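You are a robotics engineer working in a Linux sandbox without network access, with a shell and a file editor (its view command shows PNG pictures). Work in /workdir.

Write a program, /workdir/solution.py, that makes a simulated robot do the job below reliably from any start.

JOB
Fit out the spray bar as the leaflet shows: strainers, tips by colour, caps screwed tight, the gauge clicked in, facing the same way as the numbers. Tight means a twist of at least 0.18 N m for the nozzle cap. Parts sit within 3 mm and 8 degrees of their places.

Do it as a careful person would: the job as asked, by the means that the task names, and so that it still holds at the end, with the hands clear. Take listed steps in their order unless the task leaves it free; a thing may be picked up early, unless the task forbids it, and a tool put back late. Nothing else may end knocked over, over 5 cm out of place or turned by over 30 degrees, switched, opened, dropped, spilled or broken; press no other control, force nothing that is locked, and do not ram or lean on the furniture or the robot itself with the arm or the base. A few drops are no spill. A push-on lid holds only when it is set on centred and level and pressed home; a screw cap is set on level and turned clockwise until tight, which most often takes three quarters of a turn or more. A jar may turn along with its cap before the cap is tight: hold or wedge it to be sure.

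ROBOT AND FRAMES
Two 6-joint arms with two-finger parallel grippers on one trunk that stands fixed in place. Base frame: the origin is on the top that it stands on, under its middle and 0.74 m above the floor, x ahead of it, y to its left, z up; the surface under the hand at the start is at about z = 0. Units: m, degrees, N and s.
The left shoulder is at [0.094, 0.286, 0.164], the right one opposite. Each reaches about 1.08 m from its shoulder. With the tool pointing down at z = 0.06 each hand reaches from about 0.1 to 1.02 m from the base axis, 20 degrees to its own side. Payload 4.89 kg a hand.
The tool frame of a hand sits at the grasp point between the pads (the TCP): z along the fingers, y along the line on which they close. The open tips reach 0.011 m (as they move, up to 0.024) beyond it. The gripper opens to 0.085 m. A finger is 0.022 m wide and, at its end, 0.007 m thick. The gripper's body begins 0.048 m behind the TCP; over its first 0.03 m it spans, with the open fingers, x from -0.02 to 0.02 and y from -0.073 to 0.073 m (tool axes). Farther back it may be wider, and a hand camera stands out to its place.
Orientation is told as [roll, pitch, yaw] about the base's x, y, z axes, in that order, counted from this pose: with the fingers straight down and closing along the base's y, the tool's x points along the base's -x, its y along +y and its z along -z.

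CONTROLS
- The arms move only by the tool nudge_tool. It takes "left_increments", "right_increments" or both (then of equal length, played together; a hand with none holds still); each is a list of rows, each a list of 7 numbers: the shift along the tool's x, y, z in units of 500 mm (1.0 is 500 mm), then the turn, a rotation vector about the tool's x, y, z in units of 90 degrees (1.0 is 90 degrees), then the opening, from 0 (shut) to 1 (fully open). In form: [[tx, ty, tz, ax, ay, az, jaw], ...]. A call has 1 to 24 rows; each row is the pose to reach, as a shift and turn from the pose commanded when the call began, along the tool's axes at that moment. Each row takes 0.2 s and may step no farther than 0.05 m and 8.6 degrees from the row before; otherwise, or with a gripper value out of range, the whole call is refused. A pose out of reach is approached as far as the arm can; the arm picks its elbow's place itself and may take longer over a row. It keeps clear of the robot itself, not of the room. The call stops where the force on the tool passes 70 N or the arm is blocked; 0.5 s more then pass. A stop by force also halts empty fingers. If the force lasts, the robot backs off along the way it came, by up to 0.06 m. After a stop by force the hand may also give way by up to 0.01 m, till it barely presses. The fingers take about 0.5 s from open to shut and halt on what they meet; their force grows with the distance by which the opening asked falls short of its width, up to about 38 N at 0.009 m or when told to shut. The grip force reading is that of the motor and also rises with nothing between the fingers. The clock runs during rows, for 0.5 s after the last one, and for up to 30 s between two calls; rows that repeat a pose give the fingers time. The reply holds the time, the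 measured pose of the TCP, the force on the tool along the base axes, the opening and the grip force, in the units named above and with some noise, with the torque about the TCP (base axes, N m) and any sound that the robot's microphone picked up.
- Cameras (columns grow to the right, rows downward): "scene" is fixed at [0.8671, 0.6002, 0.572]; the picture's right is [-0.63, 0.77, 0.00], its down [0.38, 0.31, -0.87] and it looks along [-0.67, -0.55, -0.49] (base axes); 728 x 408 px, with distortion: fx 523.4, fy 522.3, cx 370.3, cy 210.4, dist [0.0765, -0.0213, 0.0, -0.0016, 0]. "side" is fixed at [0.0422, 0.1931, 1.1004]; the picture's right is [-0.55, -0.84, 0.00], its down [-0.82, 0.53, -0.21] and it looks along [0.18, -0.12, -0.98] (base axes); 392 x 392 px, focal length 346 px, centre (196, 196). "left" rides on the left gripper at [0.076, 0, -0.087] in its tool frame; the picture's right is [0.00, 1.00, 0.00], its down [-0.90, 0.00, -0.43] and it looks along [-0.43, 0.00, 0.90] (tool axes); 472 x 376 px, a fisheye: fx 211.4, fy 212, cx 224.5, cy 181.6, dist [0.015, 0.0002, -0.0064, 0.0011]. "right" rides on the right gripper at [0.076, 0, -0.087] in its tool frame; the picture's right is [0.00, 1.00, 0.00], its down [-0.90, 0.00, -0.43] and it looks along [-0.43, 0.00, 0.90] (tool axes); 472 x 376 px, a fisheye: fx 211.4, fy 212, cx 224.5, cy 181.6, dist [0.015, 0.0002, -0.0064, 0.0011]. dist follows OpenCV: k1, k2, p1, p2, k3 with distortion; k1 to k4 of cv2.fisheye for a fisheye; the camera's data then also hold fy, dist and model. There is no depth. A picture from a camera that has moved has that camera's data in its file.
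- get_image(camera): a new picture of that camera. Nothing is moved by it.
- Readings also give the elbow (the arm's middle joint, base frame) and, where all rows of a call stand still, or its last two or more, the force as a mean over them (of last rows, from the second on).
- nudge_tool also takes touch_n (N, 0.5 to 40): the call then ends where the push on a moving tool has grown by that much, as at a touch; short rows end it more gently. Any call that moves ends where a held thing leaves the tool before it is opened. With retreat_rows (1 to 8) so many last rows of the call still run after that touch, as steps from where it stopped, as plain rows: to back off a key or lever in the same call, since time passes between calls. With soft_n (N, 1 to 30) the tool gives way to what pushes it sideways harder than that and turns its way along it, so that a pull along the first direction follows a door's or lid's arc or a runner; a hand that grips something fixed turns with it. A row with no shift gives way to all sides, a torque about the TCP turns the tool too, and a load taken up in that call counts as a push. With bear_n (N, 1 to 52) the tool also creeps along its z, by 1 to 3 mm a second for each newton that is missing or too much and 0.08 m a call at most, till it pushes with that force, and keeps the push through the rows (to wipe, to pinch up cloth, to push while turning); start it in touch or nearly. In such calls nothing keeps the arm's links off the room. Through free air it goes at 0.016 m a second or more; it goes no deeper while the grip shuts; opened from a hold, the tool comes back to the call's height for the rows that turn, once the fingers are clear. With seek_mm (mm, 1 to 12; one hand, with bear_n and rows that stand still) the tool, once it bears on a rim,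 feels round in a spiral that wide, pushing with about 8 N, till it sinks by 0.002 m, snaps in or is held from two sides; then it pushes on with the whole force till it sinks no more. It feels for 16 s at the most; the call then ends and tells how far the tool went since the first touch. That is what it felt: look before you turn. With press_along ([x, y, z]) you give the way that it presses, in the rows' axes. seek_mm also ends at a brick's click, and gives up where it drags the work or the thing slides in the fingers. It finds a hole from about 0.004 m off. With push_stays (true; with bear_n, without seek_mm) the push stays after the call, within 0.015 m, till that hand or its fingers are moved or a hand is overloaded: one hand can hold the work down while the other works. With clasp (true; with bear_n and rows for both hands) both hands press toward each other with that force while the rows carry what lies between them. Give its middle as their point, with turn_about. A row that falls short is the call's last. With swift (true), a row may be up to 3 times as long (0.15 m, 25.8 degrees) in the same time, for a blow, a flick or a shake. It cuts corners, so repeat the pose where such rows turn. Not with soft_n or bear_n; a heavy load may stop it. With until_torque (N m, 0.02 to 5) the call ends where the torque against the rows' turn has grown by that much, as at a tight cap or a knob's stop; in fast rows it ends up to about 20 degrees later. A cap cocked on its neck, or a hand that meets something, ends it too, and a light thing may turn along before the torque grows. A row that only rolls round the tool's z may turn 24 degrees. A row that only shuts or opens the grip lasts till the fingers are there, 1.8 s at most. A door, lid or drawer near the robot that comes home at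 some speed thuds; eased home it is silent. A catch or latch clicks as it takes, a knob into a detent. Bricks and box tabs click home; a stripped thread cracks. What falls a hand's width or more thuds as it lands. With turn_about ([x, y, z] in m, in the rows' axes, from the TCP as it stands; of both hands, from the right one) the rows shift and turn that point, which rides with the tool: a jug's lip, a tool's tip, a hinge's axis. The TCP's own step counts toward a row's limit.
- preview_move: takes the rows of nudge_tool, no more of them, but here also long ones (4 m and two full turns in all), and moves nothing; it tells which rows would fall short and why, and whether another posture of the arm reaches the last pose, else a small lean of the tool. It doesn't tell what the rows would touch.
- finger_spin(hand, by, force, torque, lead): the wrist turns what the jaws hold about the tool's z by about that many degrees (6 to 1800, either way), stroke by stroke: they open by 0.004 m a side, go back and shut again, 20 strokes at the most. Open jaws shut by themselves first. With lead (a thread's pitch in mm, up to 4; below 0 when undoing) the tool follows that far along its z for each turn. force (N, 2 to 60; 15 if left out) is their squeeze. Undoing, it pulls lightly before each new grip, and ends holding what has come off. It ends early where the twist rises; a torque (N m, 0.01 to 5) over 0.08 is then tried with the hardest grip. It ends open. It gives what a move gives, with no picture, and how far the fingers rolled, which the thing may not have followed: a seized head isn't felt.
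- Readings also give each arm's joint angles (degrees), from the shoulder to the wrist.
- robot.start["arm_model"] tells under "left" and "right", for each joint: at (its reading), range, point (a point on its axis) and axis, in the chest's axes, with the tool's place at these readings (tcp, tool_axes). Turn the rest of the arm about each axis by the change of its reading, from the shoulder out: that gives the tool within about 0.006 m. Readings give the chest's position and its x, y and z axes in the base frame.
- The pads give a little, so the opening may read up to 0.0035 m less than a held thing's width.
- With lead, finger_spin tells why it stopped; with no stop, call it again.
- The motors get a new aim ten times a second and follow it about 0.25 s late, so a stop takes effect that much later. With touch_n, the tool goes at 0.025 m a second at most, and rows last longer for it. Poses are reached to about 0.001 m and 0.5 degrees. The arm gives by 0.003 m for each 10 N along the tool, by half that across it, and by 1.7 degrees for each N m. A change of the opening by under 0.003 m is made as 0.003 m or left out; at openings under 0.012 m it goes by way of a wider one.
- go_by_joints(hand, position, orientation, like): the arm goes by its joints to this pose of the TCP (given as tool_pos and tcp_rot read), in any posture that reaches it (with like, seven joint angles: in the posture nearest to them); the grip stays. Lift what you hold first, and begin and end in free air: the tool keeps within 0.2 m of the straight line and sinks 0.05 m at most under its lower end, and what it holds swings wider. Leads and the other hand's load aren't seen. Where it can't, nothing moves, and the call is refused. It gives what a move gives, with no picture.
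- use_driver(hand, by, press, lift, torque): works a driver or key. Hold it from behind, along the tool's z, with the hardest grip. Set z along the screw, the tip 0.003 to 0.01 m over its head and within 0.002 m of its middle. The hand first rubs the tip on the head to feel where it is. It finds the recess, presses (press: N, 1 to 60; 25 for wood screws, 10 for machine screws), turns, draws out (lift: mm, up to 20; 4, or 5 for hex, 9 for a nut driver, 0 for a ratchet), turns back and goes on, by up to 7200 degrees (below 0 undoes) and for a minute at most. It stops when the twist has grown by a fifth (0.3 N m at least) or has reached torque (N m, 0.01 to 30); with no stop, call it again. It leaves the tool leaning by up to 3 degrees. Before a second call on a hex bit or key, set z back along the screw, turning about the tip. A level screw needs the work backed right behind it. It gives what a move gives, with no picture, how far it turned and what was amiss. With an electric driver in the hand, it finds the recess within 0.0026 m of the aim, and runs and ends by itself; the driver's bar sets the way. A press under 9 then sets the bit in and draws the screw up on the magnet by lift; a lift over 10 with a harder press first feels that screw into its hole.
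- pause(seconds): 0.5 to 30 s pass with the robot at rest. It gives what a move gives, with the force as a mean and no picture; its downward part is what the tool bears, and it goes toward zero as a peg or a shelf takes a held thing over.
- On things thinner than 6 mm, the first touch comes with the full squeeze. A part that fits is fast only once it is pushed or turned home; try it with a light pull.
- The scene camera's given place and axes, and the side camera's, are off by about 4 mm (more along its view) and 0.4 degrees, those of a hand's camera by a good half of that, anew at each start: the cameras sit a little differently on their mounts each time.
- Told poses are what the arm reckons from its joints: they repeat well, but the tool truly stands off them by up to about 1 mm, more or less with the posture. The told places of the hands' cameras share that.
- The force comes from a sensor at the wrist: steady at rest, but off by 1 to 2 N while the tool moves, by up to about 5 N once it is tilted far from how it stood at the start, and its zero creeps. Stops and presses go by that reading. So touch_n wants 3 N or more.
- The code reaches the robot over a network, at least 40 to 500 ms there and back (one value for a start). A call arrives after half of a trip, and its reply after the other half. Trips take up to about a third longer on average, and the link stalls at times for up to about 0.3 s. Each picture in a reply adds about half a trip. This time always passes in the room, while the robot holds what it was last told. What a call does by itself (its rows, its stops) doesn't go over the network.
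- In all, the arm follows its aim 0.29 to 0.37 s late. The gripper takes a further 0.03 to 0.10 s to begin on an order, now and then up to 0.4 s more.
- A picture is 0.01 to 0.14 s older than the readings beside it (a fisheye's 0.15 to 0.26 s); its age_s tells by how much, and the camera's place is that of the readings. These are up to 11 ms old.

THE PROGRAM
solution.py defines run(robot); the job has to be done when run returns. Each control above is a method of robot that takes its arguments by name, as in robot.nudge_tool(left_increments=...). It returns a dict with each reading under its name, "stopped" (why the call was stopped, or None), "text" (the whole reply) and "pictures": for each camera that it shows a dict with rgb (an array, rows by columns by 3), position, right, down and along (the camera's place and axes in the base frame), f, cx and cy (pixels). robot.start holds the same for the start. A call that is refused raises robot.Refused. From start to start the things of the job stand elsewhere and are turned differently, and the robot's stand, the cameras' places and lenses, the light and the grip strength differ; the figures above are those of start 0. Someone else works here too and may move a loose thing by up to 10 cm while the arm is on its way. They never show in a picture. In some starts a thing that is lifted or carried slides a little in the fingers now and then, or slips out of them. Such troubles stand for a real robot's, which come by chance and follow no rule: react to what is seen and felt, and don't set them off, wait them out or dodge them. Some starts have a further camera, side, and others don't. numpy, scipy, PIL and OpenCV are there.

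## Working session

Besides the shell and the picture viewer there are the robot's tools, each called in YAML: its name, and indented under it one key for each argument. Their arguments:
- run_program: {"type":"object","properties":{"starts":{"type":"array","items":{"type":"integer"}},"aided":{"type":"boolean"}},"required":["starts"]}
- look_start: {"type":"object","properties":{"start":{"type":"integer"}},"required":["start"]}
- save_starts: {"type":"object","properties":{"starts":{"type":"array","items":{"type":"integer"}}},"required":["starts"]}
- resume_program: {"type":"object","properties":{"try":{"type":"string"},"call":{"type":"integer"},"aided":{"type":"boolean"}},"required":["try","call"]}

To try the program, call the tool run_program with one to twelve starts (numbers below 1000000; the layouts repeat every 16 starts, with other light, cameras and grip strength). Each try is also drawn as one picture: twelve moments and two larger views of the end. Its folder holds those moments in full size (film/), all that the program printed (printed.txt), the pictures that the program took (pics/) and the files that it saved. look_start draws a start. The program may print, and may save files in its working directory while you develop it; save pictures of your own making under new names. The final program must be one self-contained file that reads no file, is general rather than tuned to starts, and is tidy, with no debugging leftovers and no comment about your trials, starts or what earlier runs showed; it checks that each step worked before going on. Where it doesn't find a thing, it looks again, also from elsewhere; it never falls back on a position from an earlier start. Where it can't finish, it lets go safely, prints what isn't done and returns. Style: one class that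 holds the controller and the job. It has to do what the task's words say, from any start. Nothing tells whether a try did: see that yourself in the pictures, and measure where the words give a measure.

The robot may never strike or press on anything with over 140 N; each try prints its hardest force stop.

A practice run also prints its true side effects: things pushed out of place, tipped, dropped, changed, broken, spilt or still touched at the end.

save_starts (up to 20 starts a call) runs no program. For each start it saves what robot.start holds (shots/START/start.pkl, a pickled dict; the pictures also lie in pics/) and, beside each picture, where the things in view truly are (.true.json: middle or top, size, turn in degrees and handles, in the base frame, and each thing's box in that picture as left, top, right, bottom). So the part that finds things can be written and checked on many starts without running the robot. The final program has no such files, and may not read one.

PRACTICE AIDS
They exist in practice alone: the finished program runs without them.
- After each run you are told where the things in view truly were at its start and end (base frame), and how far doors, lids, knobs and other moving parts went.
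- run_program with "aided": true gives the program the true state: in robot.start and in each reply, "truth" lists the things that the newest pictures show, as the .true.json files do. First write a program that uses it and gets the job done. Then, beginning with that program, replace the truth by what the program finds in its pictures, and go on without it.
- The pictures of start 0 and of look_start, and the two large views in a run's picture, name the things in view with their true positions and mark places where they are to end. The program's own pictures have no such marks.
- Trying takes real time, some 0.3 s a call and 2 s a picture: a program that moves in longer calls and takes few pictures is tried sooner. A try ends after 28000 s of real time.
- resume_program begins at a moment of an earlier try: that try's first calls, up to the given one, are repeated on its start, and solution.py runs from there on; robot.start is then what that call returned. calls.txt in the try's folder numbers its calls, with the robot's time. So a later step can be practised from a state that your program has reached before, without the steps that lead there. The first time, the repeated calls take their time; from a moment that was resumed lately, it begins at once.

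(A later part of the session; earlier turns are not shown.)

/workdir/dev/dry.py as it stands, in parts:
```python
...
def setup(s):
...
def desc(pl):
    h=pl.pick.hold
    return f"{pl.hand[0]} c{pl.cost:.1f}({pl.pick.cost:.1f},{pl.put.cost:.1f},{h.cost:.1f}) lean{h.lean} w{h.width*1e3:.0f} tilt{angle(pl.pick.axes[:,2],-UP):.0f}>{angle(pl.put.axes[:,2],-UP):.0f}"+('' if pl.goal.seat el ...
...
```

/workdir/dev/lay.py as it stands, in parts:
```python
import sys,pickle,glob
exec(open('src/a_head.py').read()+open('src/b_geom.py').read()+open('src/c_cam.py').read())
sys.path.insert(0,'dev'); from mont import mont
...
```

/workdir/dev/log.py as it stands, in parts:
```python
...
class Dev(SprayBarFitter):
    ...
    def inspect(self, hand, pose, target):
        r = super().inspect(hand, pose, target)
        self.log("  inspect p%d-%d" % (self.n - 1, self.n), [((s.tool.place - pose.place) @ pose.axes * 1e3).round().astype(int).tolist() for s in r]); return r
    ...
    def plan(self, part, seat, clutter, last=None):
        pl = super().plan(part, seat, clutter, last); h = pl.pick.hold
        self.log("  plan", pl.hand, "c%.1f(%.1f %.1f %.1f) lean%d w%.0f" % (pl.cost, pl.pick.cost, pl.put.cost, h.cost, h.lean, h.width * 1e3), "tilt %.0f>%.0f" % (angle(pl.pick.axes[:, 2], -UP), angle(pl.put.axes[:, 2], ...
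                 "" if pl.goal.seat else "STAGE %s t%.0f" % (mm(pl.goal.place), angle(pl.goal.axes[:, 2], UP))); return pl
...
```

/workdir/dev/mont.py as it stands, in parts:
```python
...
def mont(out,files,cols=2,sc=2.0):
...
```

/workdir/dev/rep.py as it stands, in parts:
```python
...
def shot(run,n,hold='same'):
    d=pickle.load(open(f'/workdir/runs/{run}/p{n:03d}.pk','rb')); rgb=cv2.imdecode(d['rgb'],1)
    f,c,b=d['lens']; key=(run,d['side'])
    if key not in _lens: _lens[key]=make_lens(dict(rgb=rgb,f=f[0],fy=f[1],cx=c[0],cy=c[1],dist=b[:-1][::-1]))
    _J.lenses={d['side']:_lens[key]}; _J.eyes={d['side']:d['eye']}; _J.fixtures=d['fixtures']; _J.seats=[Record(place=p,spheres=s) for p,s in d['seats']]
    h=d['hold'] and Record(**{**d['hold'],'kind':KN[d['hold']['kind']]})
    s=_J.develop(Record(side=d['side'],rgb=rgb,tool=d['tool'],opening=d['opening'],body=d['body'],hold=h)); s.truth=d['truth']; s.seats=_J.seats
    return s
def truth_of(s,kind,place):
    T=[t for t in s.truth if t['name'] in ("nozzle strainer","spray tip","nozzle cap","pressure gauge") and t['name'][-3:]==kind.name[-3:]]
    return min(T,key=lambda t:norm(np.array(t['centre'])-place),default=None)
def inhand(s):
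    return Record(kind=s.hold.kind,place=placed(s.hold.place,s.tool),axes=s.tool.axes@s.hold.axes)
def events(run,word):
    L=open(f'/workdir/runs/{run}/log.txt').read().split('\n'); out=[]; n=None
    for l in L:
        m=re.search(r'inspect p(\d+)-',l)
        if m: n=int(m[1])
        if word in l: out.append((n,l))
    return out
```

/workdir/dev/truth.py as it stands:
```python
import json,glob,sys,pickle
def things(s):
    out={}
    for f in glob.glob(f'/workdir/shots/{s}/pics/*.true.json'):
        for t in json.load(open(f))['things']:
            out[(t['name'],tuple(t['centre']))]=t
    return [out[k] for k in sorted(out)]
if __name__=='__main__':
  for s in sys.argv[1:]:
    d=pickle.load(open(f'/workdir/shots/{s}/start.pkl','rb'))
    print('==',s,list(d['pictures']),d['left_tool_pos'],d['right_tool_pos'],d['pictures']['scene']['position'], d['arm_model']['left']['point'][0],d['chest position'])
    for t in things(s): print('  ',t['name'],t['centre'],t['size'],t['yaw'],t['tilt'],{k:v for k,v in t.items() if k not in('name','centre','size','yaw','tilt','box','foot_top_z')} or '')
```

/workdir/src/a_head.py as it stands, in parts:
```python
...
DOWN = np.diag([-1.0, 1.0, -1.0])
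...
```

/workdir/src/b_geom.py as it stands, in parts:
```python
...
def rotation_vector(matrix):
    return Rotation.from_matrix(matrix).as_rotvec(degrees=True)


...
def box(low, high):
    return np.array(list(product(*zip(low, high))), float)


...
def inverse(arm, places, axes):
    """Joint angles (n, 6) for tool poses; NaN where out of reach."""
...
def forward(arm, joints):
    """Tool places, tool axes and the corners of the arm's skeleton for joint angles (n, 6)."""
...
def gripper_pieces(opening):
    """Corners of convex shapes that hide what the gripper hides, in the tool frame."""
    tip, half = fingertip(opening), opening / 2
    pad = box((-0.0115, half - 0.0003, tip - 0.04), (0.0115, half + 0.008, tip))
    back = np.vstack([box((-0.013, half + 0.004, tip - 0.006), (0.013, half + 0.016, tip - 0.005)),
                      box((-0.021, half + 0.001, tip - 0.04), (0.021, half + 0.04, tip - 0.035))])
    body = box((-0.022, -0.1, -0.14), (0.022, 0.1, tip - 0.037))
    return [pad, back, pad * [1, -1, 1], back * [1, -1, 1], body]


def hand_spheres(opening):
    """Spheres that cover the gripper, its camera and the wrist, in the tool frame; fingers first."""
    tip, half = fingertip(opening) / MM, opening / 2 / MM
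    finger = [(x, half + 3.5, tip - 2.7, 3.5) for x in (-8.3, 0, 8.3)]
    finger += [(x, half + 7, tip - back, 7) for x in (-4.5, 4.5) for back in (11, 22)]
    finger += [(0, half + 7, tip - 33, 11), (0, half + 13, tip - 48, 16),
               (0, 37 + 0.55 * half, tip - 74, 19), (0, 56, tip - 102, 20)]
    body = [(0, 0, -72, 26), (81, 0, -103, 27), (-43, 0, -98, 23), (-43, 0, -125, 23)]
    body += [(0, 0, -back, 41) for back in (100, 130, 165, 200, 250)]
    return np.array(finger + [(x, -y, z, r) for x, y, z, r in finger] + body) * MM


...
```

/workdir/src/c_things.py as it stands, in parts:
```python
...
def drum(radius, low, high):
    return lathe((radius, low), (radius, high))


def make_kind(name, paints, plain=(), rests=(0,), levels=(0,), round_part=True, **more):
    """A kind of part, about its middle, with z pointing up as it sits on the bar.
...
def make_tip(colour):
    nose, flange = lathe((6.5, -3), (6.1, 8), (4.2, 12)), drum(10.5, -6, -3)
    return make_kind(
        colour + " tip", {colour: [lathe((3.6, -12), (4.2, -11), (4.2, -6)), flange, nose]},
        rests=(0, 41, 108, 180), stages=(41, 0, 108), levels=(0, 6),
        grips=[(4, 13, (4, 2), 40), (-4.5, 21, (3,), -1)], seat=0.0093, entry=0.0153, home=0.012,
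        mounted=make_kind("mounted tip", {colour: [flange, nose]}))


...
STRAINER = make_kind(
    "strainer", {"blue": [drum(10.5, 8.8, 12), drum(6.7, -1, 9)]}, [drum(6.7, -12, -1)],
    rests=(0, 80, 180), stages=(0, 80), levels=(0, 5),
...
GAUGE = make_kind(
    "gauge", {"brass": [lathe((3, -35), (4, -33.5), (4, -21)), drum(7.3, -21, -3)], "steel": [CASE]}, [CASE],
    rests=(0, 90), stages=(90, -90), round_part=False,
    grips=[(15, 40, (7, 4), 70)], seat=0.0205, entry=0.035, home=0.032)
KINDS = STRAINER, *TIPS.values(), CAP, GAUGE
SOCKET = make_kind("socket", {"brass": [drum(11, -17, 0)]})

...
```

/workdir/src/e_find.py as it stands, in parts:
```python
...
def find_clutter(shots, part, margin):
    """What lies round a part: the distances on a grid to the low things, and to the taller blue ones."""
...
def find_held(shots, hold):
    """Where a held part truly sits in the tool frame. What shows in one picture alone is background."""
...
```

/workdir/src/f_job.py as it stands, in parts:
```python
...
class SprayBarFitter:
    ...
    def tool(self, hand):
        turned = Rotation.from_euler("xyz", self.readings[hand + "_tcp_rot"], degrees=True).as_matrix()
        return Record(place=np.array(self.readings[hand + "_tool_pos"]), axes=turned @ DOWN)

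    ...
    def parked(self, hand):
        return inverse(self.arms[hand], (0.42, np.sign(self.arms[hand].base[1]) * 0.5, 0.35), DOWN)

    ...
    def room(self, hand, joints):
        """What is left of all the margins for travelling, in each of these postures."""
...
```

View /workdir/v/a.png

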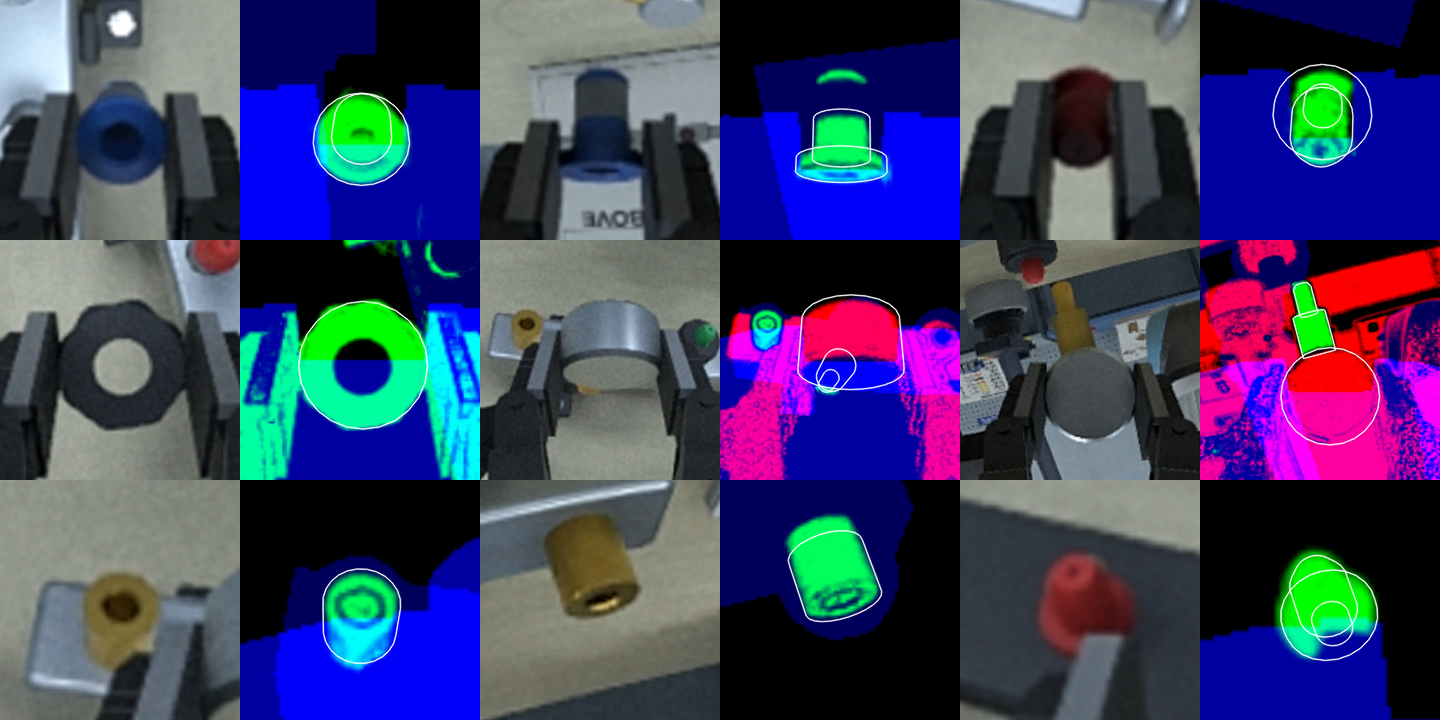

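```bash
cd /workdir && python3 - <<'E'
def sub(f,a,b,n=1):
    s=open(f).read(); assert a in s,(f,a); open(f,'w').write(s.replace(a,b,n))
s=open('src/b_geom.py').read()
i=s.index('    back = np.vstack'); j=s.index('def hand_spheres')
s=s[:i]+'''    back = np.vstack([box((-0.013, half + 0.004, tip - 0.006), (0.013, half + 0.016, tip - 0.005)),
                      box((-0.016, half + 0.004, tip - 0.04), (0.016, half + 0.03, tip - 0.035))])
    links = np.vstack([box((-0.021, half - 0.002, tip - 0.045), (0.021, half + 0.04, tip - 0.037)),
                       box((-0.022, 0.004, -0.07), (0.022, 0.08, -0.06))])
    body = box((-0.023, -0.1, -0.14), (0.023, 0.1, -0.046))
    return [body] + [piece * [1, side, 1] for piece in (pad, back, links) for side in (1, -1)]


'''+s[j:]
open('src/b_geom.py','w').write(s)
sub('src/c_things.py','''{"blue": [drum(10.5, 8.8, 12), drum(6.7, -1, 9)]}, [drum(6.7, -12, -1)],''','''{"blue": [drum(10.5, 8.8, 12), drum(6.7, -1, 9)]}, [drum(6.7, -12, -1)],''')
sub('src/c_things.py','rests=(0, 41, 108, 180), stages','rests=(0, 41, 108), stages')
sub('src/c_things.py','''SOCKET = make_kind("socket", {"brass": [drum(11, -17, 0)]})''','''SOCKET = make_kind("socket", {"brass": [drum(10.5, -14, 0)]}, [drum(10.5, -34, -14)])  # with its mirror image in the bar''')
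E
cat > dev/t8.py <<'E'
exec(open('/workdir/dev/rep.py').read())
ims=[]
for run,n in (('011_start0',7),('011_start0',47),('011_start0',109),('011_start8',217),('011_start0',1),('011_start0',35)):
    s=shot(run,n); im=s.rgb[:,:,::-1].copy(); im=np.uint8(255*(im/255.)**0.55)
    im=cv2.resize(im,None,fx=1.5,fy=1.5,interpolation=cv2.INTER_CUBIC)
    c,_=cv2.findContours(cv2.resize(np.uint8(s.fingers),None,fx=1.5,fy=1.5,interpolation=cv2.INTER_NEAREST),cv2.RETR_LIST,cv2.CHAIN_APPROX_NONE); cv2.drawContours(im,c,-1,(0,0,255),1)
    ims.append(im[260:,110:580])
mont('v/a.png',ims,3,1.0)
E
OMP_NUM_THREADS=1 python3 dev/t8.py
```

```text
(no output)
```

View /workdir/v/a.png

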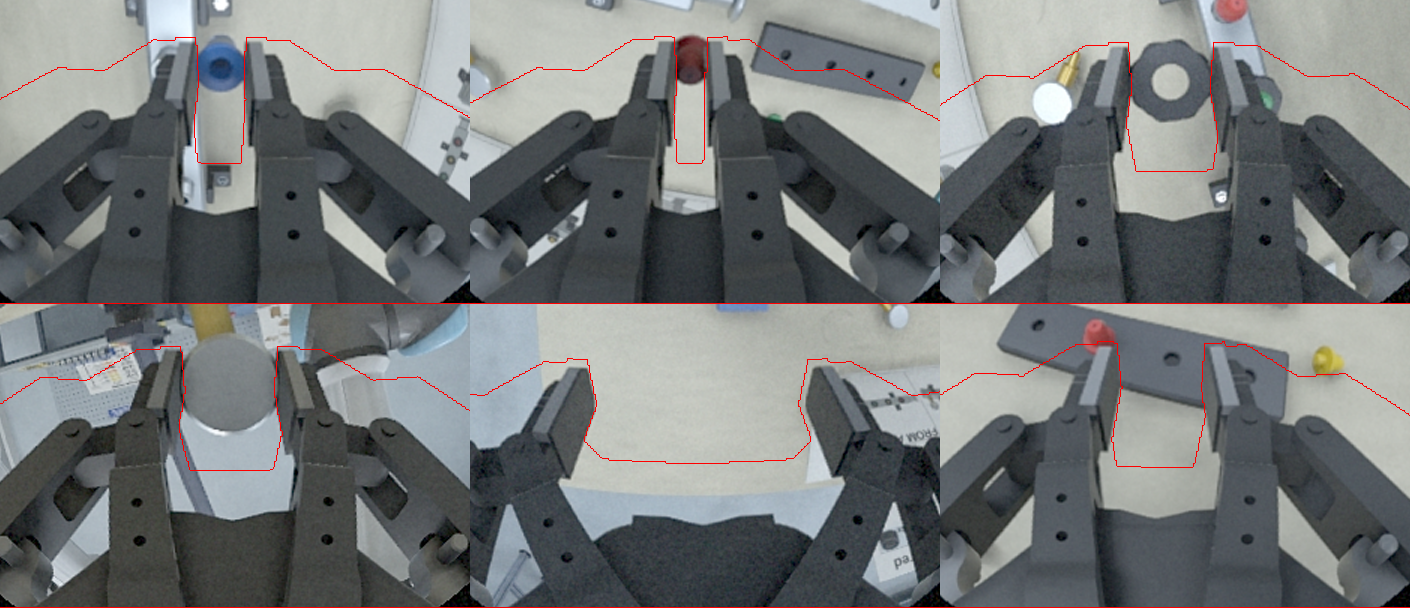

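```bash
cd /workdir && python3 - <<'E'
s=open('src/b_geom.py').read()
i=s.index('    back = np.vstack'); j=s.index('    body = box')
s=s[:i]+'''    back = np.vstack([box((-0.012, half + 0.004, tip - 0.007), (0.012, half + 0.011, tip - 0.006)),
                      box((-0.014, half + 0.004, tip - 0.04), (0.014, half + 0.026, tip - 0.035))])
    links = np.vstack([box((-0.015, half - 0.002, tip - 0.045), (0.015, half + 0.04, tip - 0.04)),
                       box((-0.022, 0.004, -0.07), (0.022, 0.08, -0.05))])
'''+s[j:]
open('src/b_geom.py','w').write(s)
E
cat > dev/t9.py <<'E'
exec(open('/workdir/dev/rep.py').read())
runs=sys.argv[1:]
EV=[]
for run in runs:
    first=True
    for n,l in events(run,''):
        if 'closed op' in l: first=True
        if 'held d' in l and first: first=False; EV.append((run,n))
seen={}
for run,n in EV:
    ss=[shot(run,n),shot(run,n+1)]; h=ss[0].hold; key=(run,h.kind.name,h.lean); seen[key]=seen.get(key,0)+1
    if seen[key]>1: continue
    f=find_held(ss,h); t=truth_of(ss[1],h.kind,inhand(ss[1]).place); tool=ss[1].tool
    print(run[4:],n,h.kind.name[:6],'lean',h.lean,'d',((f.place-h.place)*1e3).round(1),'turn',rotation_vector(f.axes@h.axes.T).round(1),'m%.2f'%f.match,'T',(((np.array(t['centre'])-tool.place)@tool.axes-h.place)*1e3).round(1),t['tilt'])
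E
OMP_NUM_THREADS=1 python3 dev/t9.py 011_start0 011_start1 011_start8
```

```text
start0 7 strain lean 10 d [-1.1 -0.1  2.4] turn [-0.   4.5 -0. ] m0.97 T [ 0.2 -0.5  0.1] 0
start0 13 strain lean 20 d [-0.6 -0.1  2.9] turn [-0.2  6.8 -0.2] m0.94 T [ 0.6 -0.5 -0.5] 0
start0 21 strain lean 30 d [-0.4 -0.1  2.1] turn [0.2 1.8 0.2] m0.89 T [0.2 0.2 0.6] 0
start0 27 strain lean -40 d [-1.5 -0.1  1. ] turn [ 0.1  5.1 -0.1] m0.94 T [-0.5 -0.2  0.4] 0
start0 47 red ti lean 10 d [-2.9  0.   3. ] turn [-0.4 -3.8 -0.2] m0.91 T [ 0.2 -0.2 -0.4] 0
start0 57 yellow lean -50 d [-1.5 -0.1  2.4] turn [-0.1  3.1  0.1] m0.89 T [ 0.6  0.7 -0.3] 42
start0 61 yellow lean -10 d [-1.5 -0.1  2. ] turn [ -0.  -11.9  -0. ] m0.95 T [0.1 0.  0.9] 1
start0 67 green  lean 10 d [-1.5 -0.1  2.2] turn [-0.1 -3.3 -0.1] m0.96 T [ 0.7 -0.1  0.6] 1
start0 73 red ti lean 0 d [-0.9 -0.1  1.1] turn [-0.  -8.9 -0. ] m0.97 T [-0.   0.2 -0.2] 0
start0 79 cap lean 40 d [ 0.5 -0.  -0.3] turn [0.  0.2 0. ] m0.87 T [ 0.2  0.1 -0. ] 0
start0 85 cap lean 20 d [ 0.8  0.  -0.1] turn [-0.2 -0.6 -0.1] m0.90 T [ 0.6  0.  -0.1] 0
start0 95 cap lean 0 d [-0.1 -0.  -0.1] turn [0.1 2.  0. ] m0.97 T [-0.1  0.3  0.2] 1
start0 101 cap lean -20 d [-0.1 -0.1 -0.5] turn [ 0.1  0.8 -0. ] m0.93 T [-0.3  0.7 -0.4] 0
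start0 107 cap lean 30 d [ 1.2 -0.1 -0.2] turn [-0.  -0.1 -0.1] m0.87 T [0.7 0.  0.8] 0
start0 117 gauge lean -60 d [-0.2  0.1 -0.2] turn [-0.1 -0.5 -0.2] m0.54 T [-0.7 -0.6  0.9] 1
start1 7 strain lean 30 d [-2.4 -0.2  3.4] turn [ 0.6 -0.4  0.4] m0.96 T [-0.5 -0.3  0.6] 0
start1 15 strain lean 20 d [0.1 0.1 3. ] turn [-0.1 10.5 -0. ] m0.96 T [-0.3 -0.5  0.2] 1
start1 35 red ti lean 10 d [-2.2  0.2  2.8] turn [-0.1 -4.4 -0. ] m0.94 T [-0.1  0.   0.4] 0
start1 41 yellow lean 10 d [-2.7  0.   2.4] turn [-0.  -4.9  0. ] m0.96 T [-0.7  0.1 -0.6] 1
start1 49 green  lean 10 d [-1.7  0.1  2.3] turn [-0.1 -4.3  0. ] m0.97 T [0.7 0.5 0.3] 0
start1 63 cap lean 10 d [ 0.2 -0.1 -1.4] turn [0.  1.6 0. ] m0.93 T [-0.6 -0.2  0.4] 0
start1 69 cap lean 40 d [ 0.2 -0.1 -1.1] turn [0.2 1.1 0.2] m0.87 T [-0.7  0.1  0.3] 0
start1 81 cap lean 30 d [-0.2 -0.  -0.7] turn [-0.1 -1.4 -0. ] m0.87 T [-0.3  0.3  0.1] 0
start8 7 strain lean 20 d [0.6 0.1 3.9] turn [ 0.1 11.2  0.1] m0.94 T [0.5 0.5 0.6] 0
start8 13 strain lean 10 d [-0.7  0.1  3.7] turn [0.  5.6 0. ] m0.97 T [ 0.1 -0.3  0.1] 1
start8 21 strain lean 30 d [-0.9 -0.   2.1] turn [ 0.6 -3.2  0.5] m0.89 T [ 1.1 -0.3 -0.1] 1
start8 27 strain lean -30 d [-2.   0.1  0.9] turn [ 0.1  1.2 -0.1] m0.96 T [-0.3 -0.7 -0.5] 0
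start8 37 strain lean -10 d [-1.7  0.   2.4] turn [-0.1  1.8  0. ] m0.96 T [-0.1 -0.4 -0.4] 0
start8 65 red ti lean -10 d [-2.3  0.2  1.8] turn [ -0.1 -10.9  -0. ] m0.97 T [-0.1 -0.1  0.1] 0
start8 71 yellow lean 0 d [-1.6  0.2  1.9] turn [-0.1 -9.   0. ] m0.96 T [ 0.2 -0.9  0.2] 0
start8 77 green  lean 0 d [-1.2  0.1  2.4] turn [-0.1 -9.5  0. ] m0.96 T [ 0.9 -0.8  0.7] 0
start8 83 red ti lean 10 d [-1.8  0.1  3.3] turn [ 0.1 -3.5  0.1] m0.96 T [ 0.4 -0.2  0.5] 1
start8 89 cap lean -30 d [-0.5  0.1 -0.4] turn [ 0.   1.1 -0. ] m0.97 T [-0.8  0.  -0.1] 0
start8 99 cap lean 0 d [ 0.2  0.  -0.4] turn [ 0.1  3.6 -0. ] m0.97 T [0.2 0.1 1.1] 0
start8 105 cap lean 20 d [ 0.9  0.1 -0.6] turn [-0.1 -1.6 -0. ] m0.90 T [ 0.5 -0.2  0.2] 0
start8 217 gauge lean -60 d [ 0.  -0.2  0.8] turn [ 0.4 -1.6 -0.6] m0.96 T [-0.2 -0.5  0.1] 1
```

```bash
cd /workdir && sed -n 347,351p runs/011_start1/calls.txt | cut -c1-250; cat > dev/t10.py <<'E'
exec(open('/workdir/dev/dry.py').read().split("if __name__")[0])
def fake(J,hand,q,op=0.054):
    P,A,_=forward(J.arms[hand],np.reshape(q,(1,6))); r=dict(J.readings)
    r[hand+'_tool_pos']=P[0].tolist(); r[hand+'_tcp_rot']=Rotation.from_matrix(A[0]@DOWN).as_euler('xyz',degrees=True).tolist(); r[hand+'_joint angles']=np.insert(np.ravel(q),2,0).tolist(); r[hand+'_opening']=op; J.readings=r
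if __name__=='__main__':
    J=setup(1); G=[p for p in J.loose if p.kind is GAUGE][0]; J.loose=[G]
    fake(J,'left',J.parked('left')); fake(J,'right',inverse(J.arms['right'],[0.3,-0.06,0.14],DOWN))
    def follow(hand,places,axes,touch=None):
        q=inverse(J.arms[hand],places[-1],axes[-1]); print('follow',len(places),q.round(),J.room(hand,q).round(4)); fake(J,hand,q)
    J.follow=follow; J.photograph=lambda h:None; J.develop=lambda p:None
    pl=J.plan(G,J.seats[4],find_clutter(J.overview,G,0.006)); print(desc(pl),inverse(J.arms['right'],pl.pick.place,pl.pick.axes).round())
    J.inspect('right',pl.pick,G.place)
E
OMP_NUM_THREADS=1 python3 dev/t10.py 2>&1 | tail -5
```

```text
347 1033.5 s nudge_tool
348 1035.6 s nudge_tool
349 1038.9 s nudge_tool
350 1039.2 s get_image
351 1041.5 s nudge_tool
    J.inspect('right',pl.pick,G.place)
    ~~~~~~~~~^^^^^^^^^^^^^^^^^^^^^^^^^
  File "<string>", line 1011, in inspect
  File "<string>", line 850, in travel
RuntimeError: the right hand finds no clear way
```

```bash
cd /workdir && ls && wc -l src/* && cat dev/build.sh && cat src/a_head.py src/b_geom.py src/c_things.py
```

```text
__pycache__
data
dev
pics
runs
shots
solution.py
src
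start0
v
   40 src/a_head.py
  210 src/b_geom.py
  103 src/c_things.py
  208 src/d_cam.py
  191 src/e_find.py
  519 src/f_job.py
 1271 total
#!/bin/sh
cd /workdir; cat src/?_*.py > solution.py; [ "$1" = final ] || cat dev/log.py >> solution.py; python3 -m py_compile solution.py && wc -l solution.py
"""Fit out the spray bar: strainers, tips by colour, caps screwed tight, then the gauge.

Everything is found with the two hand cameras. Lengths are in metres unless they are scaled by MM,
and angles are in degrees. A pose is a place and a matrix whose columns are the axes.
"""
from functools import cache
from itertools import chain, combinations, product
from types import SimpleNamespace as Record

import cv2
import numpy as np
from scipy.ndimage import binary_opening, distance_transform_edt, map_coordinates, maximum_filter
from scipy.optimize import least_squares, minimize
from scipy.spatial import ConvexHull
from scipy.spatial.transform import Rotation

MM = 0.001
X, Y, UP = np.eye(3)
DOWN = np.diag([-1.0, 1.0, -1.0])
CIRCLE = np.array([[np.cos(a), np.sin(a), 0.0] for a in np.radians(np.arange(0, 360, 15))])

HANDS = ("left", "right")
OTHER = {"left": "right", "right": "left"}
FULL_OPENING = 0.085
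CAMERA_EYE = np.array([0.076, 0.0, -0.088])  # in the tool frame, before calibration
CAMERA_AXES = np.array([[0, 1, 0], [-0.9022, 0, -0.4313], [-0.4313, 0, 0.9022]]).T

TABLE_LOW, TABLE_HIGH = np.array([-0.07, -0.62]), np.array([0.74, 0.59])
TIP_COLOURS = ("red", "yellow", "green", "red")  # as the leaflet gives them for necks 1 to 4
NECK_PLACES = (0.257, 0.192, 0.127, 0.062)       # along the bar, from the gauge's socket
NECK_TOP = 0.0745
CAP_TORQUE = 0.3                                 # N m
SURE = 0.7                                       # the match from which a part counts as seen
SWELL = 0.2                                      # pixels by which blur may fatten an outline

PLAY = 0.007        # between each pad and a part, as the fingers come and go
APPROACH = 0.045    # length of the straight way to and from a part
# From where the table is surveyed: x, y on the hand's own side, and the tool's pitch.
VIEWPOINTS = ((0.46, 0.38, 20), (0.42, 0.13, 20)), ((0.55, 0.42, 0), (0.52, 0.06, 0), (0.36, 0.2, 25))
STEEPEST = 62       # the most that the tool leans from the vertical


# ---------------------------------------------------------------- geometry

def unit(v):
    v = np.asarray(v, float)
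    return v / (np.linalg.norm(v, axis=-1, keepdims=True) + 1e-12)


def norm(v):
    return np.linalg.norm(v, axis=-1)


def turn(axis, degrees):
    """Rotation matrices about an axis."""
    return turn_by(np.multiply.outer(degrees, unit(axis)))


def turn_by(vector):
    """Rotation matrices for rotation vectors."""
    return Rotation.from_rotvec(vector, degrees=True).as_matrix()


def rotation_vector(matrix):
    return Rotation.from_matrix(matrix).as_rotvec(degrees=True)


def angle(a, b):
    return np.degrees(np.arccos(np.clip((unit(a) * unit(b)).sum(-1), -1, 1)))


def direction(tilt, heading):
    """Unit vector that leans from the vertical by tilt, toward heading."""
    t, h = np.radians(tilt), np.radians(heading)
    return np.array([np.sin(t) * np.cos(h), np.sin(t) * np.sin(h), np.cos(t)])


def frame(z, y=None):
    """Right-handed axes (as columns) with this z, and y as near as possible to the given one."""
    z = unit(z)
    if y is None:
        y = Y if abs(z[1]) < 0.9 else X
    x = unit(np.cross(y, z))
    return np.array([x, np.cross(z, x), z]).T


def swing(a, b):
    """The least rotation that takes direction a to direction b."""
    axis = np.cross(a, b)
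    return turn(axis if norm(axis) > 1e-9 else frame(a)[:, 0], angle(a, b))


def box(low, high):
    return np.array(list(product(*zip(low, high))), float)


def beads(a, b, count, radius):
    """Spheres (x, y, z, r) in a row from a to b; a and b may be arrays of points."""
    a, b = np.asarray(a, float)[..., None, :], np.asarray(b, float)[..., None, :]
    centres = a + (b - a) * np.linspace(0, 1, count)[:, None]
    return np.concatenate([centres, np.full(centres.shape[:-1] + (1,), radius)], -1)


def gaps(spheres, others):
    """Distance from each of spheres (..., n, 4) to the nearest of others (..., m, 4)."""
    a, b = spheres[..., :3], others[..., :3]
    squares = (a * a).sum(-1)[..., None] + (b * b).sum(-1)[..., None, :] - 2 * a @ np.swapaxes(b, -1, -2)
    return (np.sqrt(np.maximum(squares, 0)) - others[..., None, :, 3]).min(-1) - spheres[..., 3]


def carried(spheres, places, axes):
    """Spheres (..., n, 4) given in frames that have these places (..., 3) and axes (..., 3, 3)."""
    centres = places[..., None, :] + spheres[..., :3] @ np.swapaxes(axes, -1, -2)
    return np.concatenate([centres, np.broadcast_to(spheres[..., 3:], centres.shape[:-1] + (1,))], -1)


def solid(corners):
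    """The bounding planes (normal, offset) of the convex body with these corners."""
    return np.unique(ConvexHull(corners).equations.round(6), axis=0)


def depth_outside(planes, points):
    return (points @ planes[:, :3].T + planes[:, 3]).max(-1)


# ---------------------------------------------------------------- arm and gripper

def read_arm(model, chest):
    """Link lengths of a six-joint arm whose second, third and fourth axes are parallel."""
    point, axis = np.array(model["point"]) + chest, np.array(model["axis"])
    side = np.sign(axis[0, 2])
    across = axis[1] * side
    wrist = point[5] + axis[5] * ((point[6] - point[5]) @ axis[5])
    limits = np.array(model["range"])[[0, 1, 3, 4, 5, 6]] + [4, -4]
    limits[2] = 20, 157   # elbow: neither stretched nor folded up
    limits[4] = 20, 160   # wrist: clear of its singular postures
    return Record(base=point[0], side=side, limits=limits,
                  shoulder=(point[1] - point[0]) @ across, offset=(wrist - point[0]) @ across,
                  upper=norm(np.cross(point[3] - point[1], across)),
                  fore=norm(np.cross(point[4] - point[3], across)),
                  link=norm(wrist - point[5]), tool=norm(model["tcp"] + chest - wrist))


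def inverse(arm, places, axes):
    """Joint angles (n, 6) for tool poses; NaN where out of reach."""
    mirror = np.array([1, arm.side, 1])
    axes = np.reshape(axes, (-1, 3, 3))
    x, z = axes[..., 0] * mirror, axes[..., 2] * mirror
    wrist = (np.reshape(places, (-1, 3)) - arm.base) * mirror - arm.tool * z
    with np.errstate(invalid="ignore", divide="ignore"):
        q1 = np.arctan2(wrist[:, 1], wrist[:, 0]) - np.arcsin(arm.offset / norm(wrist[:, :2]))
        ahead = np.stack([np.cos(q1), np.sin(q1), 0 * q1], 1)
        across = np.cross(UP, ahead)
        link = unit(np.cross(z, across))
        hub = wrist - arm.link * link
        out, high = (hub * ahead).sum(1), hub[:, 2]
        q3 = np.arccos((out ** 2 + high ** 2 - arm.upper ** 2 - arm.fore ** 2) / (2 * arm.upper * arm.fore))
        q2 = np.arctan2(out, high) - np.arctan2(arm.fore * np.sin(q3), arm.upper + arm.fore * np.cos(q3))
        q4 = q2 + q3 + np.arctan2(link[:, 2], (link * ahead).sum(1))
        q5 = np.arccos((z * across).sum(1))
        q6 = np.arctan2(-(x * np.cross(z, link)).sum(1), -(x * link).sum(1))
    return np.degrees(np.stack([q1, q2, q3, q4, q5, q6], 1))


def joint_room(arm, joints):
    """Degrees to the nearest limit of any joint; negative past it and out of reach."""
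    return np.nan_to_num(np.minimum(joints - arm.limits[:, 0], arm.limits[:, 1] - joints).min(-1), nan=-180)


def forward(arm, joints):
    """Tool places, tool axes and the corners of the arm's skeleton for joint angles (n, 6)."""
    q1, q2, q3, q4, q5, q6 = np.radians(joints).T[..., None]
    mirror = np.array([1, arm.side, 1])
    ahead = np.concatenate([np.cos(q1), np.sin(q1), 0 * q1], 1)
    across = np.cross(UP, ahead)
    elbow = arm.upper * (ahead * np.sin(q2) + UP * np.cos(q2))
    hub = elbow + arm.fore * (ahead * np.sin(q2 + q3) + UP * np.cos(q2 + q3))
    link = ahead * np.cos(q2 + q3 - q4) - UP * np.sin(q2 + q3 - q4)
    z = across * np.cos(q5) + np.cross(across, link) * np.sin(q5)
    x = -link * np.cos(q6) - np.cross(z, link) * np.sin(q6)
    bend = hub + arm.offset * across
    wrist = bend + arm.link * link
    corners = [0 * hub, arm.shoulder * across, elbow + arm.shoulder * across, elbow, hub, bend, wrist]
    skeleton = np.stack(corners, 1) * mirror + arm.base
    x, z = x * mirror, z * mirror
    return skeleton[:, -1] + arm.tool * z, np.stack([x, np.cross(z, x), z], -1), skeleton


def fingertip(opening):
    """How far the fingertips reach beyond the TCP: they swing forward as they close."""
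    return np.sqrt(0.0572 ** 2 - (opening / 2 - 0.005) ** 2) - 0.0331


def gripper_pieces(opening):
    """Corners of convex shapes that hide what the gripper hides, in the tool frame."""
    tip, half = fingertip(opening), opening / 2
    pad = box((-0.0115, half - 0.0003, tip - 0.04), (0.0115, half + 0.008, tip))
    back = np.vstack([box((-0.012, half + 0.004, tip - 0.007), (0.012, half + 0.011, tip - 0.006)),
                      box((-0.014, half + 0.004, tip - 0.04), (0.014, half + 0.026, tip - 0.035))])
    links = np.vstack([box((-0.015, half - 0.002, tip - 0.045), (0.015, half + 0.04, tip - 0.04)),
                       box((-0.022, 0.004, -0.07), (0.022, 0.08, -0.05))])
    body = box((-0.023, -0.1, -0.14), (0.023, 0.1, -0.046))
    return [body] + [piece * [1, side, 1] for piece in (pad, back, links) for side in (1, -1)]


def hand_spheres(opening):
    """Spheres that cover the gripper, its camera and the wrist, in the tool frame; fingers first."""
    tip, half = fingertip(opening) / MM, opening / 2 / MM
    finger = [(x, half + 3.5, tip - 2.7, 3.5) for x in (-8.3, 0, 8.3)]
    finger += [(x, half + 7, tip - back, 7) for x in (-4.5, 4.5) for back in (11, 22)]
    finger += [(0, half + 7, tip - 33, 11), (0, half + 13, tip - 48, 16),
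               (0, 37 + 0.55 * half, tip - 74, 19), (0, 56, tip - 102, 20)]
    body = [(0, 0, -72, 26), (81, 0, -103, 27), (-43, 0, -98, 23), (-43, 0, -125, 23)]
    body += [(0, 0, -back, 41) for back in (100, 130, 165, 200, 250)]
    return np.array(finger + [(x, -y, z, r) for x, y, z, r in finger] + body) * MM


def arm_spheres(arm, joints, shape):
    """Spheres of (hand and wrist, forearm and elbow, column and upper arm); shape is the hand's."""
    places, axes, skeleton = forward(arm, joints)
    base, shoulder, upper, elbow, hub, bend, wrist = np.swapaxes(skeleton, 0, 1)
    groups = ([carried(shape, places, axes), beads(hub, bend, 4, 0.042), beads(bend, wrist, 3, 0.042)],
              [beads(elbow, hub, 10, 0.04), beads(upper, elbow, 4, 0.058)],
              [beads(base - 0.15 * UP, base - 0.13 * UP, 2, 0.073), beads(base - 0.1 * UP, base + 0.02 * UP, 5, 0.06),
               beads(base, shoulder * 1.2 - base * 0.2, 6, 0.06), beads(shoulder, upper, 12, 0.05)])
    return [np.concatenate(group, 1) for group in groups]


def pace(arm, corners):
    """Postures along straight lines in joint space, one row of a move apart, resting at each corner."""
    path = []
    for a, b in zip(corners, corners[1:]):
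        shares = np.linspace(0, 1, 40)
        places, axes, _ = forward(arm, a + np.outer(shares, b - a))
        turns = norm(rotation_vector(np.swapaxes(axes[:-1], 1, 2) @ axes[1:]))
        rows = np.cumsum([0, *np.maximum(norm(np.diff(places, axis=0)) / 0.038, turns / 7)])
        if rows[-1] > 0:
            path.extend(a + np.outer(np.interp(np.linspace(0, rows[-1], int(rows[-1]) + 2), rows, shares), b - a))
    return np.array(path or corners)


def way_out(axes):
    """The steepest direction in which a part passes freely between the pads."""
    return unit(UP - axes[..., 2:, 1] * axes[..., 1])


@cache
def working_shape(width):
    """The hand's spheres as it comes over a part of this width, and those of its fingertips once they hold it."""
    return np.vstack([hand_spheres(width + 2 * PLAY), hand_spheres(width)[[0, 2, 11, 13]]])


# ---------------------------------------------------------------- the things of the job

def lathe(*rings):
    """Corners of a convex turned shape, from its (radius, height) pairs in millimetres."""
    return np.vstack([CIRCLE * radius + UP * height for radius, height in rings]) * MM


def drum(radius, low, high):
    return lathe((radius, low), (radius, high))


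def make_kind(name, paints, plain=(), rests=(0,), levels=(0,), round_part=True, **more):
    """A kind of part, about its middle, with z pointing up as it sits on the bar.

    paints: the convex pieces that show in each colour layer; plain: its other pieces;
    rests: the tilts at which it stays put; levels: heights (mm) of what it may stand on.
    """
    pieces = [piece for group in paints.values() for piece in group] + list(plain)
    points = np.vstack(pieces)
    spheres = np.array([(*piece.mean(0), norm(piece - piece.mean(0)).max()) for piece in pieces])
    paint = next(iter(paints))
    return Record(name=name, paints=paints, paint=paint, plain=plain, points=points, spheres=spheres,
                  middle=np.vstack(paints[paint]).mean(0), radius=norm(np.vstack(paints[paint])[:, :2]).max(),
                  reach=norm(points).max(), solids=[solid(piece) for piece in pieces], rests=rests,
                  levels=np.array(levels) * MM, round=round_part, **more)


def make_tip(colour):
    nose, flange = lathe((6.5, -3), (6.1, 8), (4.2, 12)), drum(10.5, -6, -3)
    return make_kind(
        colour + " tip", {colour: [lathe((3.6, -12), (4.2, -11), (4.2, -6)), flange, nose]},
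        rests=(0, 41, 108), stages=(41, 0, 108), levels=(0, 6),
        grips=[(4, 13, (4, 2), 40), (-4.5, 21, (3,), -1)], seat=0.0093, entry=0.0153, home=0.012,
        mounted=make_kind("mounted tip", {colour: [flange, nose]}))


# stages: the tilts at which it is best set down for a new grip.
# grips: height and width (mm) of a place to hold it, depths (mm) of that place behind the fingertips,
#     and the most that the tool may then lean to the part as it is mounted.
# seat: height of its middle over the neck when mounted; entry: the same where it first can touch;
#     home: the height from which it finds its way alone. mounted: what then shows of it.
STRAINER = make_kind(
    "strainer", {"blue": [drum(10.5, 8.8, 12), drum(6.7, -1, 9)]}, [drum(6.7, -12, -1)],
    rests=(0, 80, 180), stages=(0, 80), levels=(0, 5),
    grips=[(10.4, 21, (5, 3.5), 50), (-5, 13.4, (4,), -1)], seat=-0.0087, entry=0.012, home=0.002,
    mounted=make_kind("mounted strainer", {"blue": [drum(10.5, 8.8, 12)]}))
TIPS = {colour: make_tip(colour) for colour in TIP_COLOURS}
NUT = lathe((16.4, -9.5), (16.4, 6), (15, 9.5))
CAP = make_kind(
    "cap", {"dark": [NUT]}, rests=(0, 90), stages=(0, 90), levels=(0, 8),
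    grips=[(0, 33, (4, 1.5), 50)], seat=0.0045, entry=0.031, home=0.0075,
    mounted=make_kind("mounted cap", {"dark": [NUT]}))
CASE = drum(20, -11, 11)[:, [2, 0, 1]] + UP * 0.015
GAUGE = make_kind(
    "gauge", {"brass": [lathe((3, -35), (4, -33.5), (4, -21)), drum(7.3, -21, -3)], "steel": [CASE]}, [CASE],
    rests=(0, 90), stages=(90, -90), round_part=False,
    grips=[(15, 40, (7, 4), 70)], seat=0.0205, entry=0.035, home=0.032)
KINDS = STRAINER, *TIPS.values(), CAP, GAUGE
SOCKET = make_kind("socket", {"brass": [drum(10.5, -14, 0)]}, [drum(10.5, -34, -14)])  # with its mirror image in the bar

# In the bar's frame, whose y runs from the socket to the inlet and whose x points away from the numbers.
BAR_BOXES = [box((-18, -22, 0), (18, 330, 58)) * MM] + [
    box((-wide, middle - 13, 0), (wide, middle + 13, high)) * MM
    for middle in (32, 224) for wide, high in ((44, 14), (26, 36))]
# In the leaflet's frame, whose x points from its lower edge to its back.
LEAFLET = np.array([(x, y, z) for y in (-0.21, 0.21) for x, z in ((0, 0), (0.193, 0.265), (0.193, 0))])
# The robot's own camera post.
POST = np.vstack([[(-0.06, 0, 0.03, 0.05)], beads((-0.04, 0, 0.11), (-0.15, 0, 0.11), 4, 0.04),
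                  beads((-0.045, 0, 0.15), (-0.19, 0, 0.8), 24, 0.022)])


def placed(points, thing):
    return thing.place + points @ thing.axes.T


def stand_height(kind, axes):
    """Height of a part's middle over the surface that it rests on."""
    return -(kind.points @ axes[2]).min()


def rest_axes(kind, tilt, heading):
    """Axes of a part at rest; a lying gauge has its dial, which is its x, down."""
    return turn(UP, heading) @ turn(Y, tilt)


def list_holds(kind):
    """The ways to hold a part: its poses in the tool frame, each with a cost."""
    holds = []
    twists = [(0, 0)] if kind.round else list(product(range(-45, 46, 15), (0, 180)))
    for height, width, depths, steepest in kind.grips:
        tip = fingertip(width * MM)
        pad = np.array(list(product(range(-12, 13, 2), [width / 2 + 0.5], tip / MM + np.arange(1, -30, -2)))) * MM
        pads = np.vstack([pad, pad * [1, -1, 1]])
        for (twist, flip), lean, depth, aside in product(twists, range(-170, 181, 10), depths, (0, -4, 4, -7, 7)):
            axes = (turn(X, twist) @ turn(Y, lean) @ DOWN @ turn(UP, flip)).T
            place = np.array([aside * MM, 0, tip - depth * MM]) - axes[:, 2] * height * MM
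            if min(depth_outside(piece, (pads - place) @ axes).min() for piece in kind.solids) > 0.0003:
                cost = (aside / 7) ** 2 + 0.8 * depths.index(depth) + 0.5 * (twist / 45) ** 2
                holds.append(Record(kind=kind, place=place, axes=axes, width=width * MM, height=height * MM, cost=cost,
                                    mounts=abs(lean) <= steepest, lean=lean))
    return holds
```

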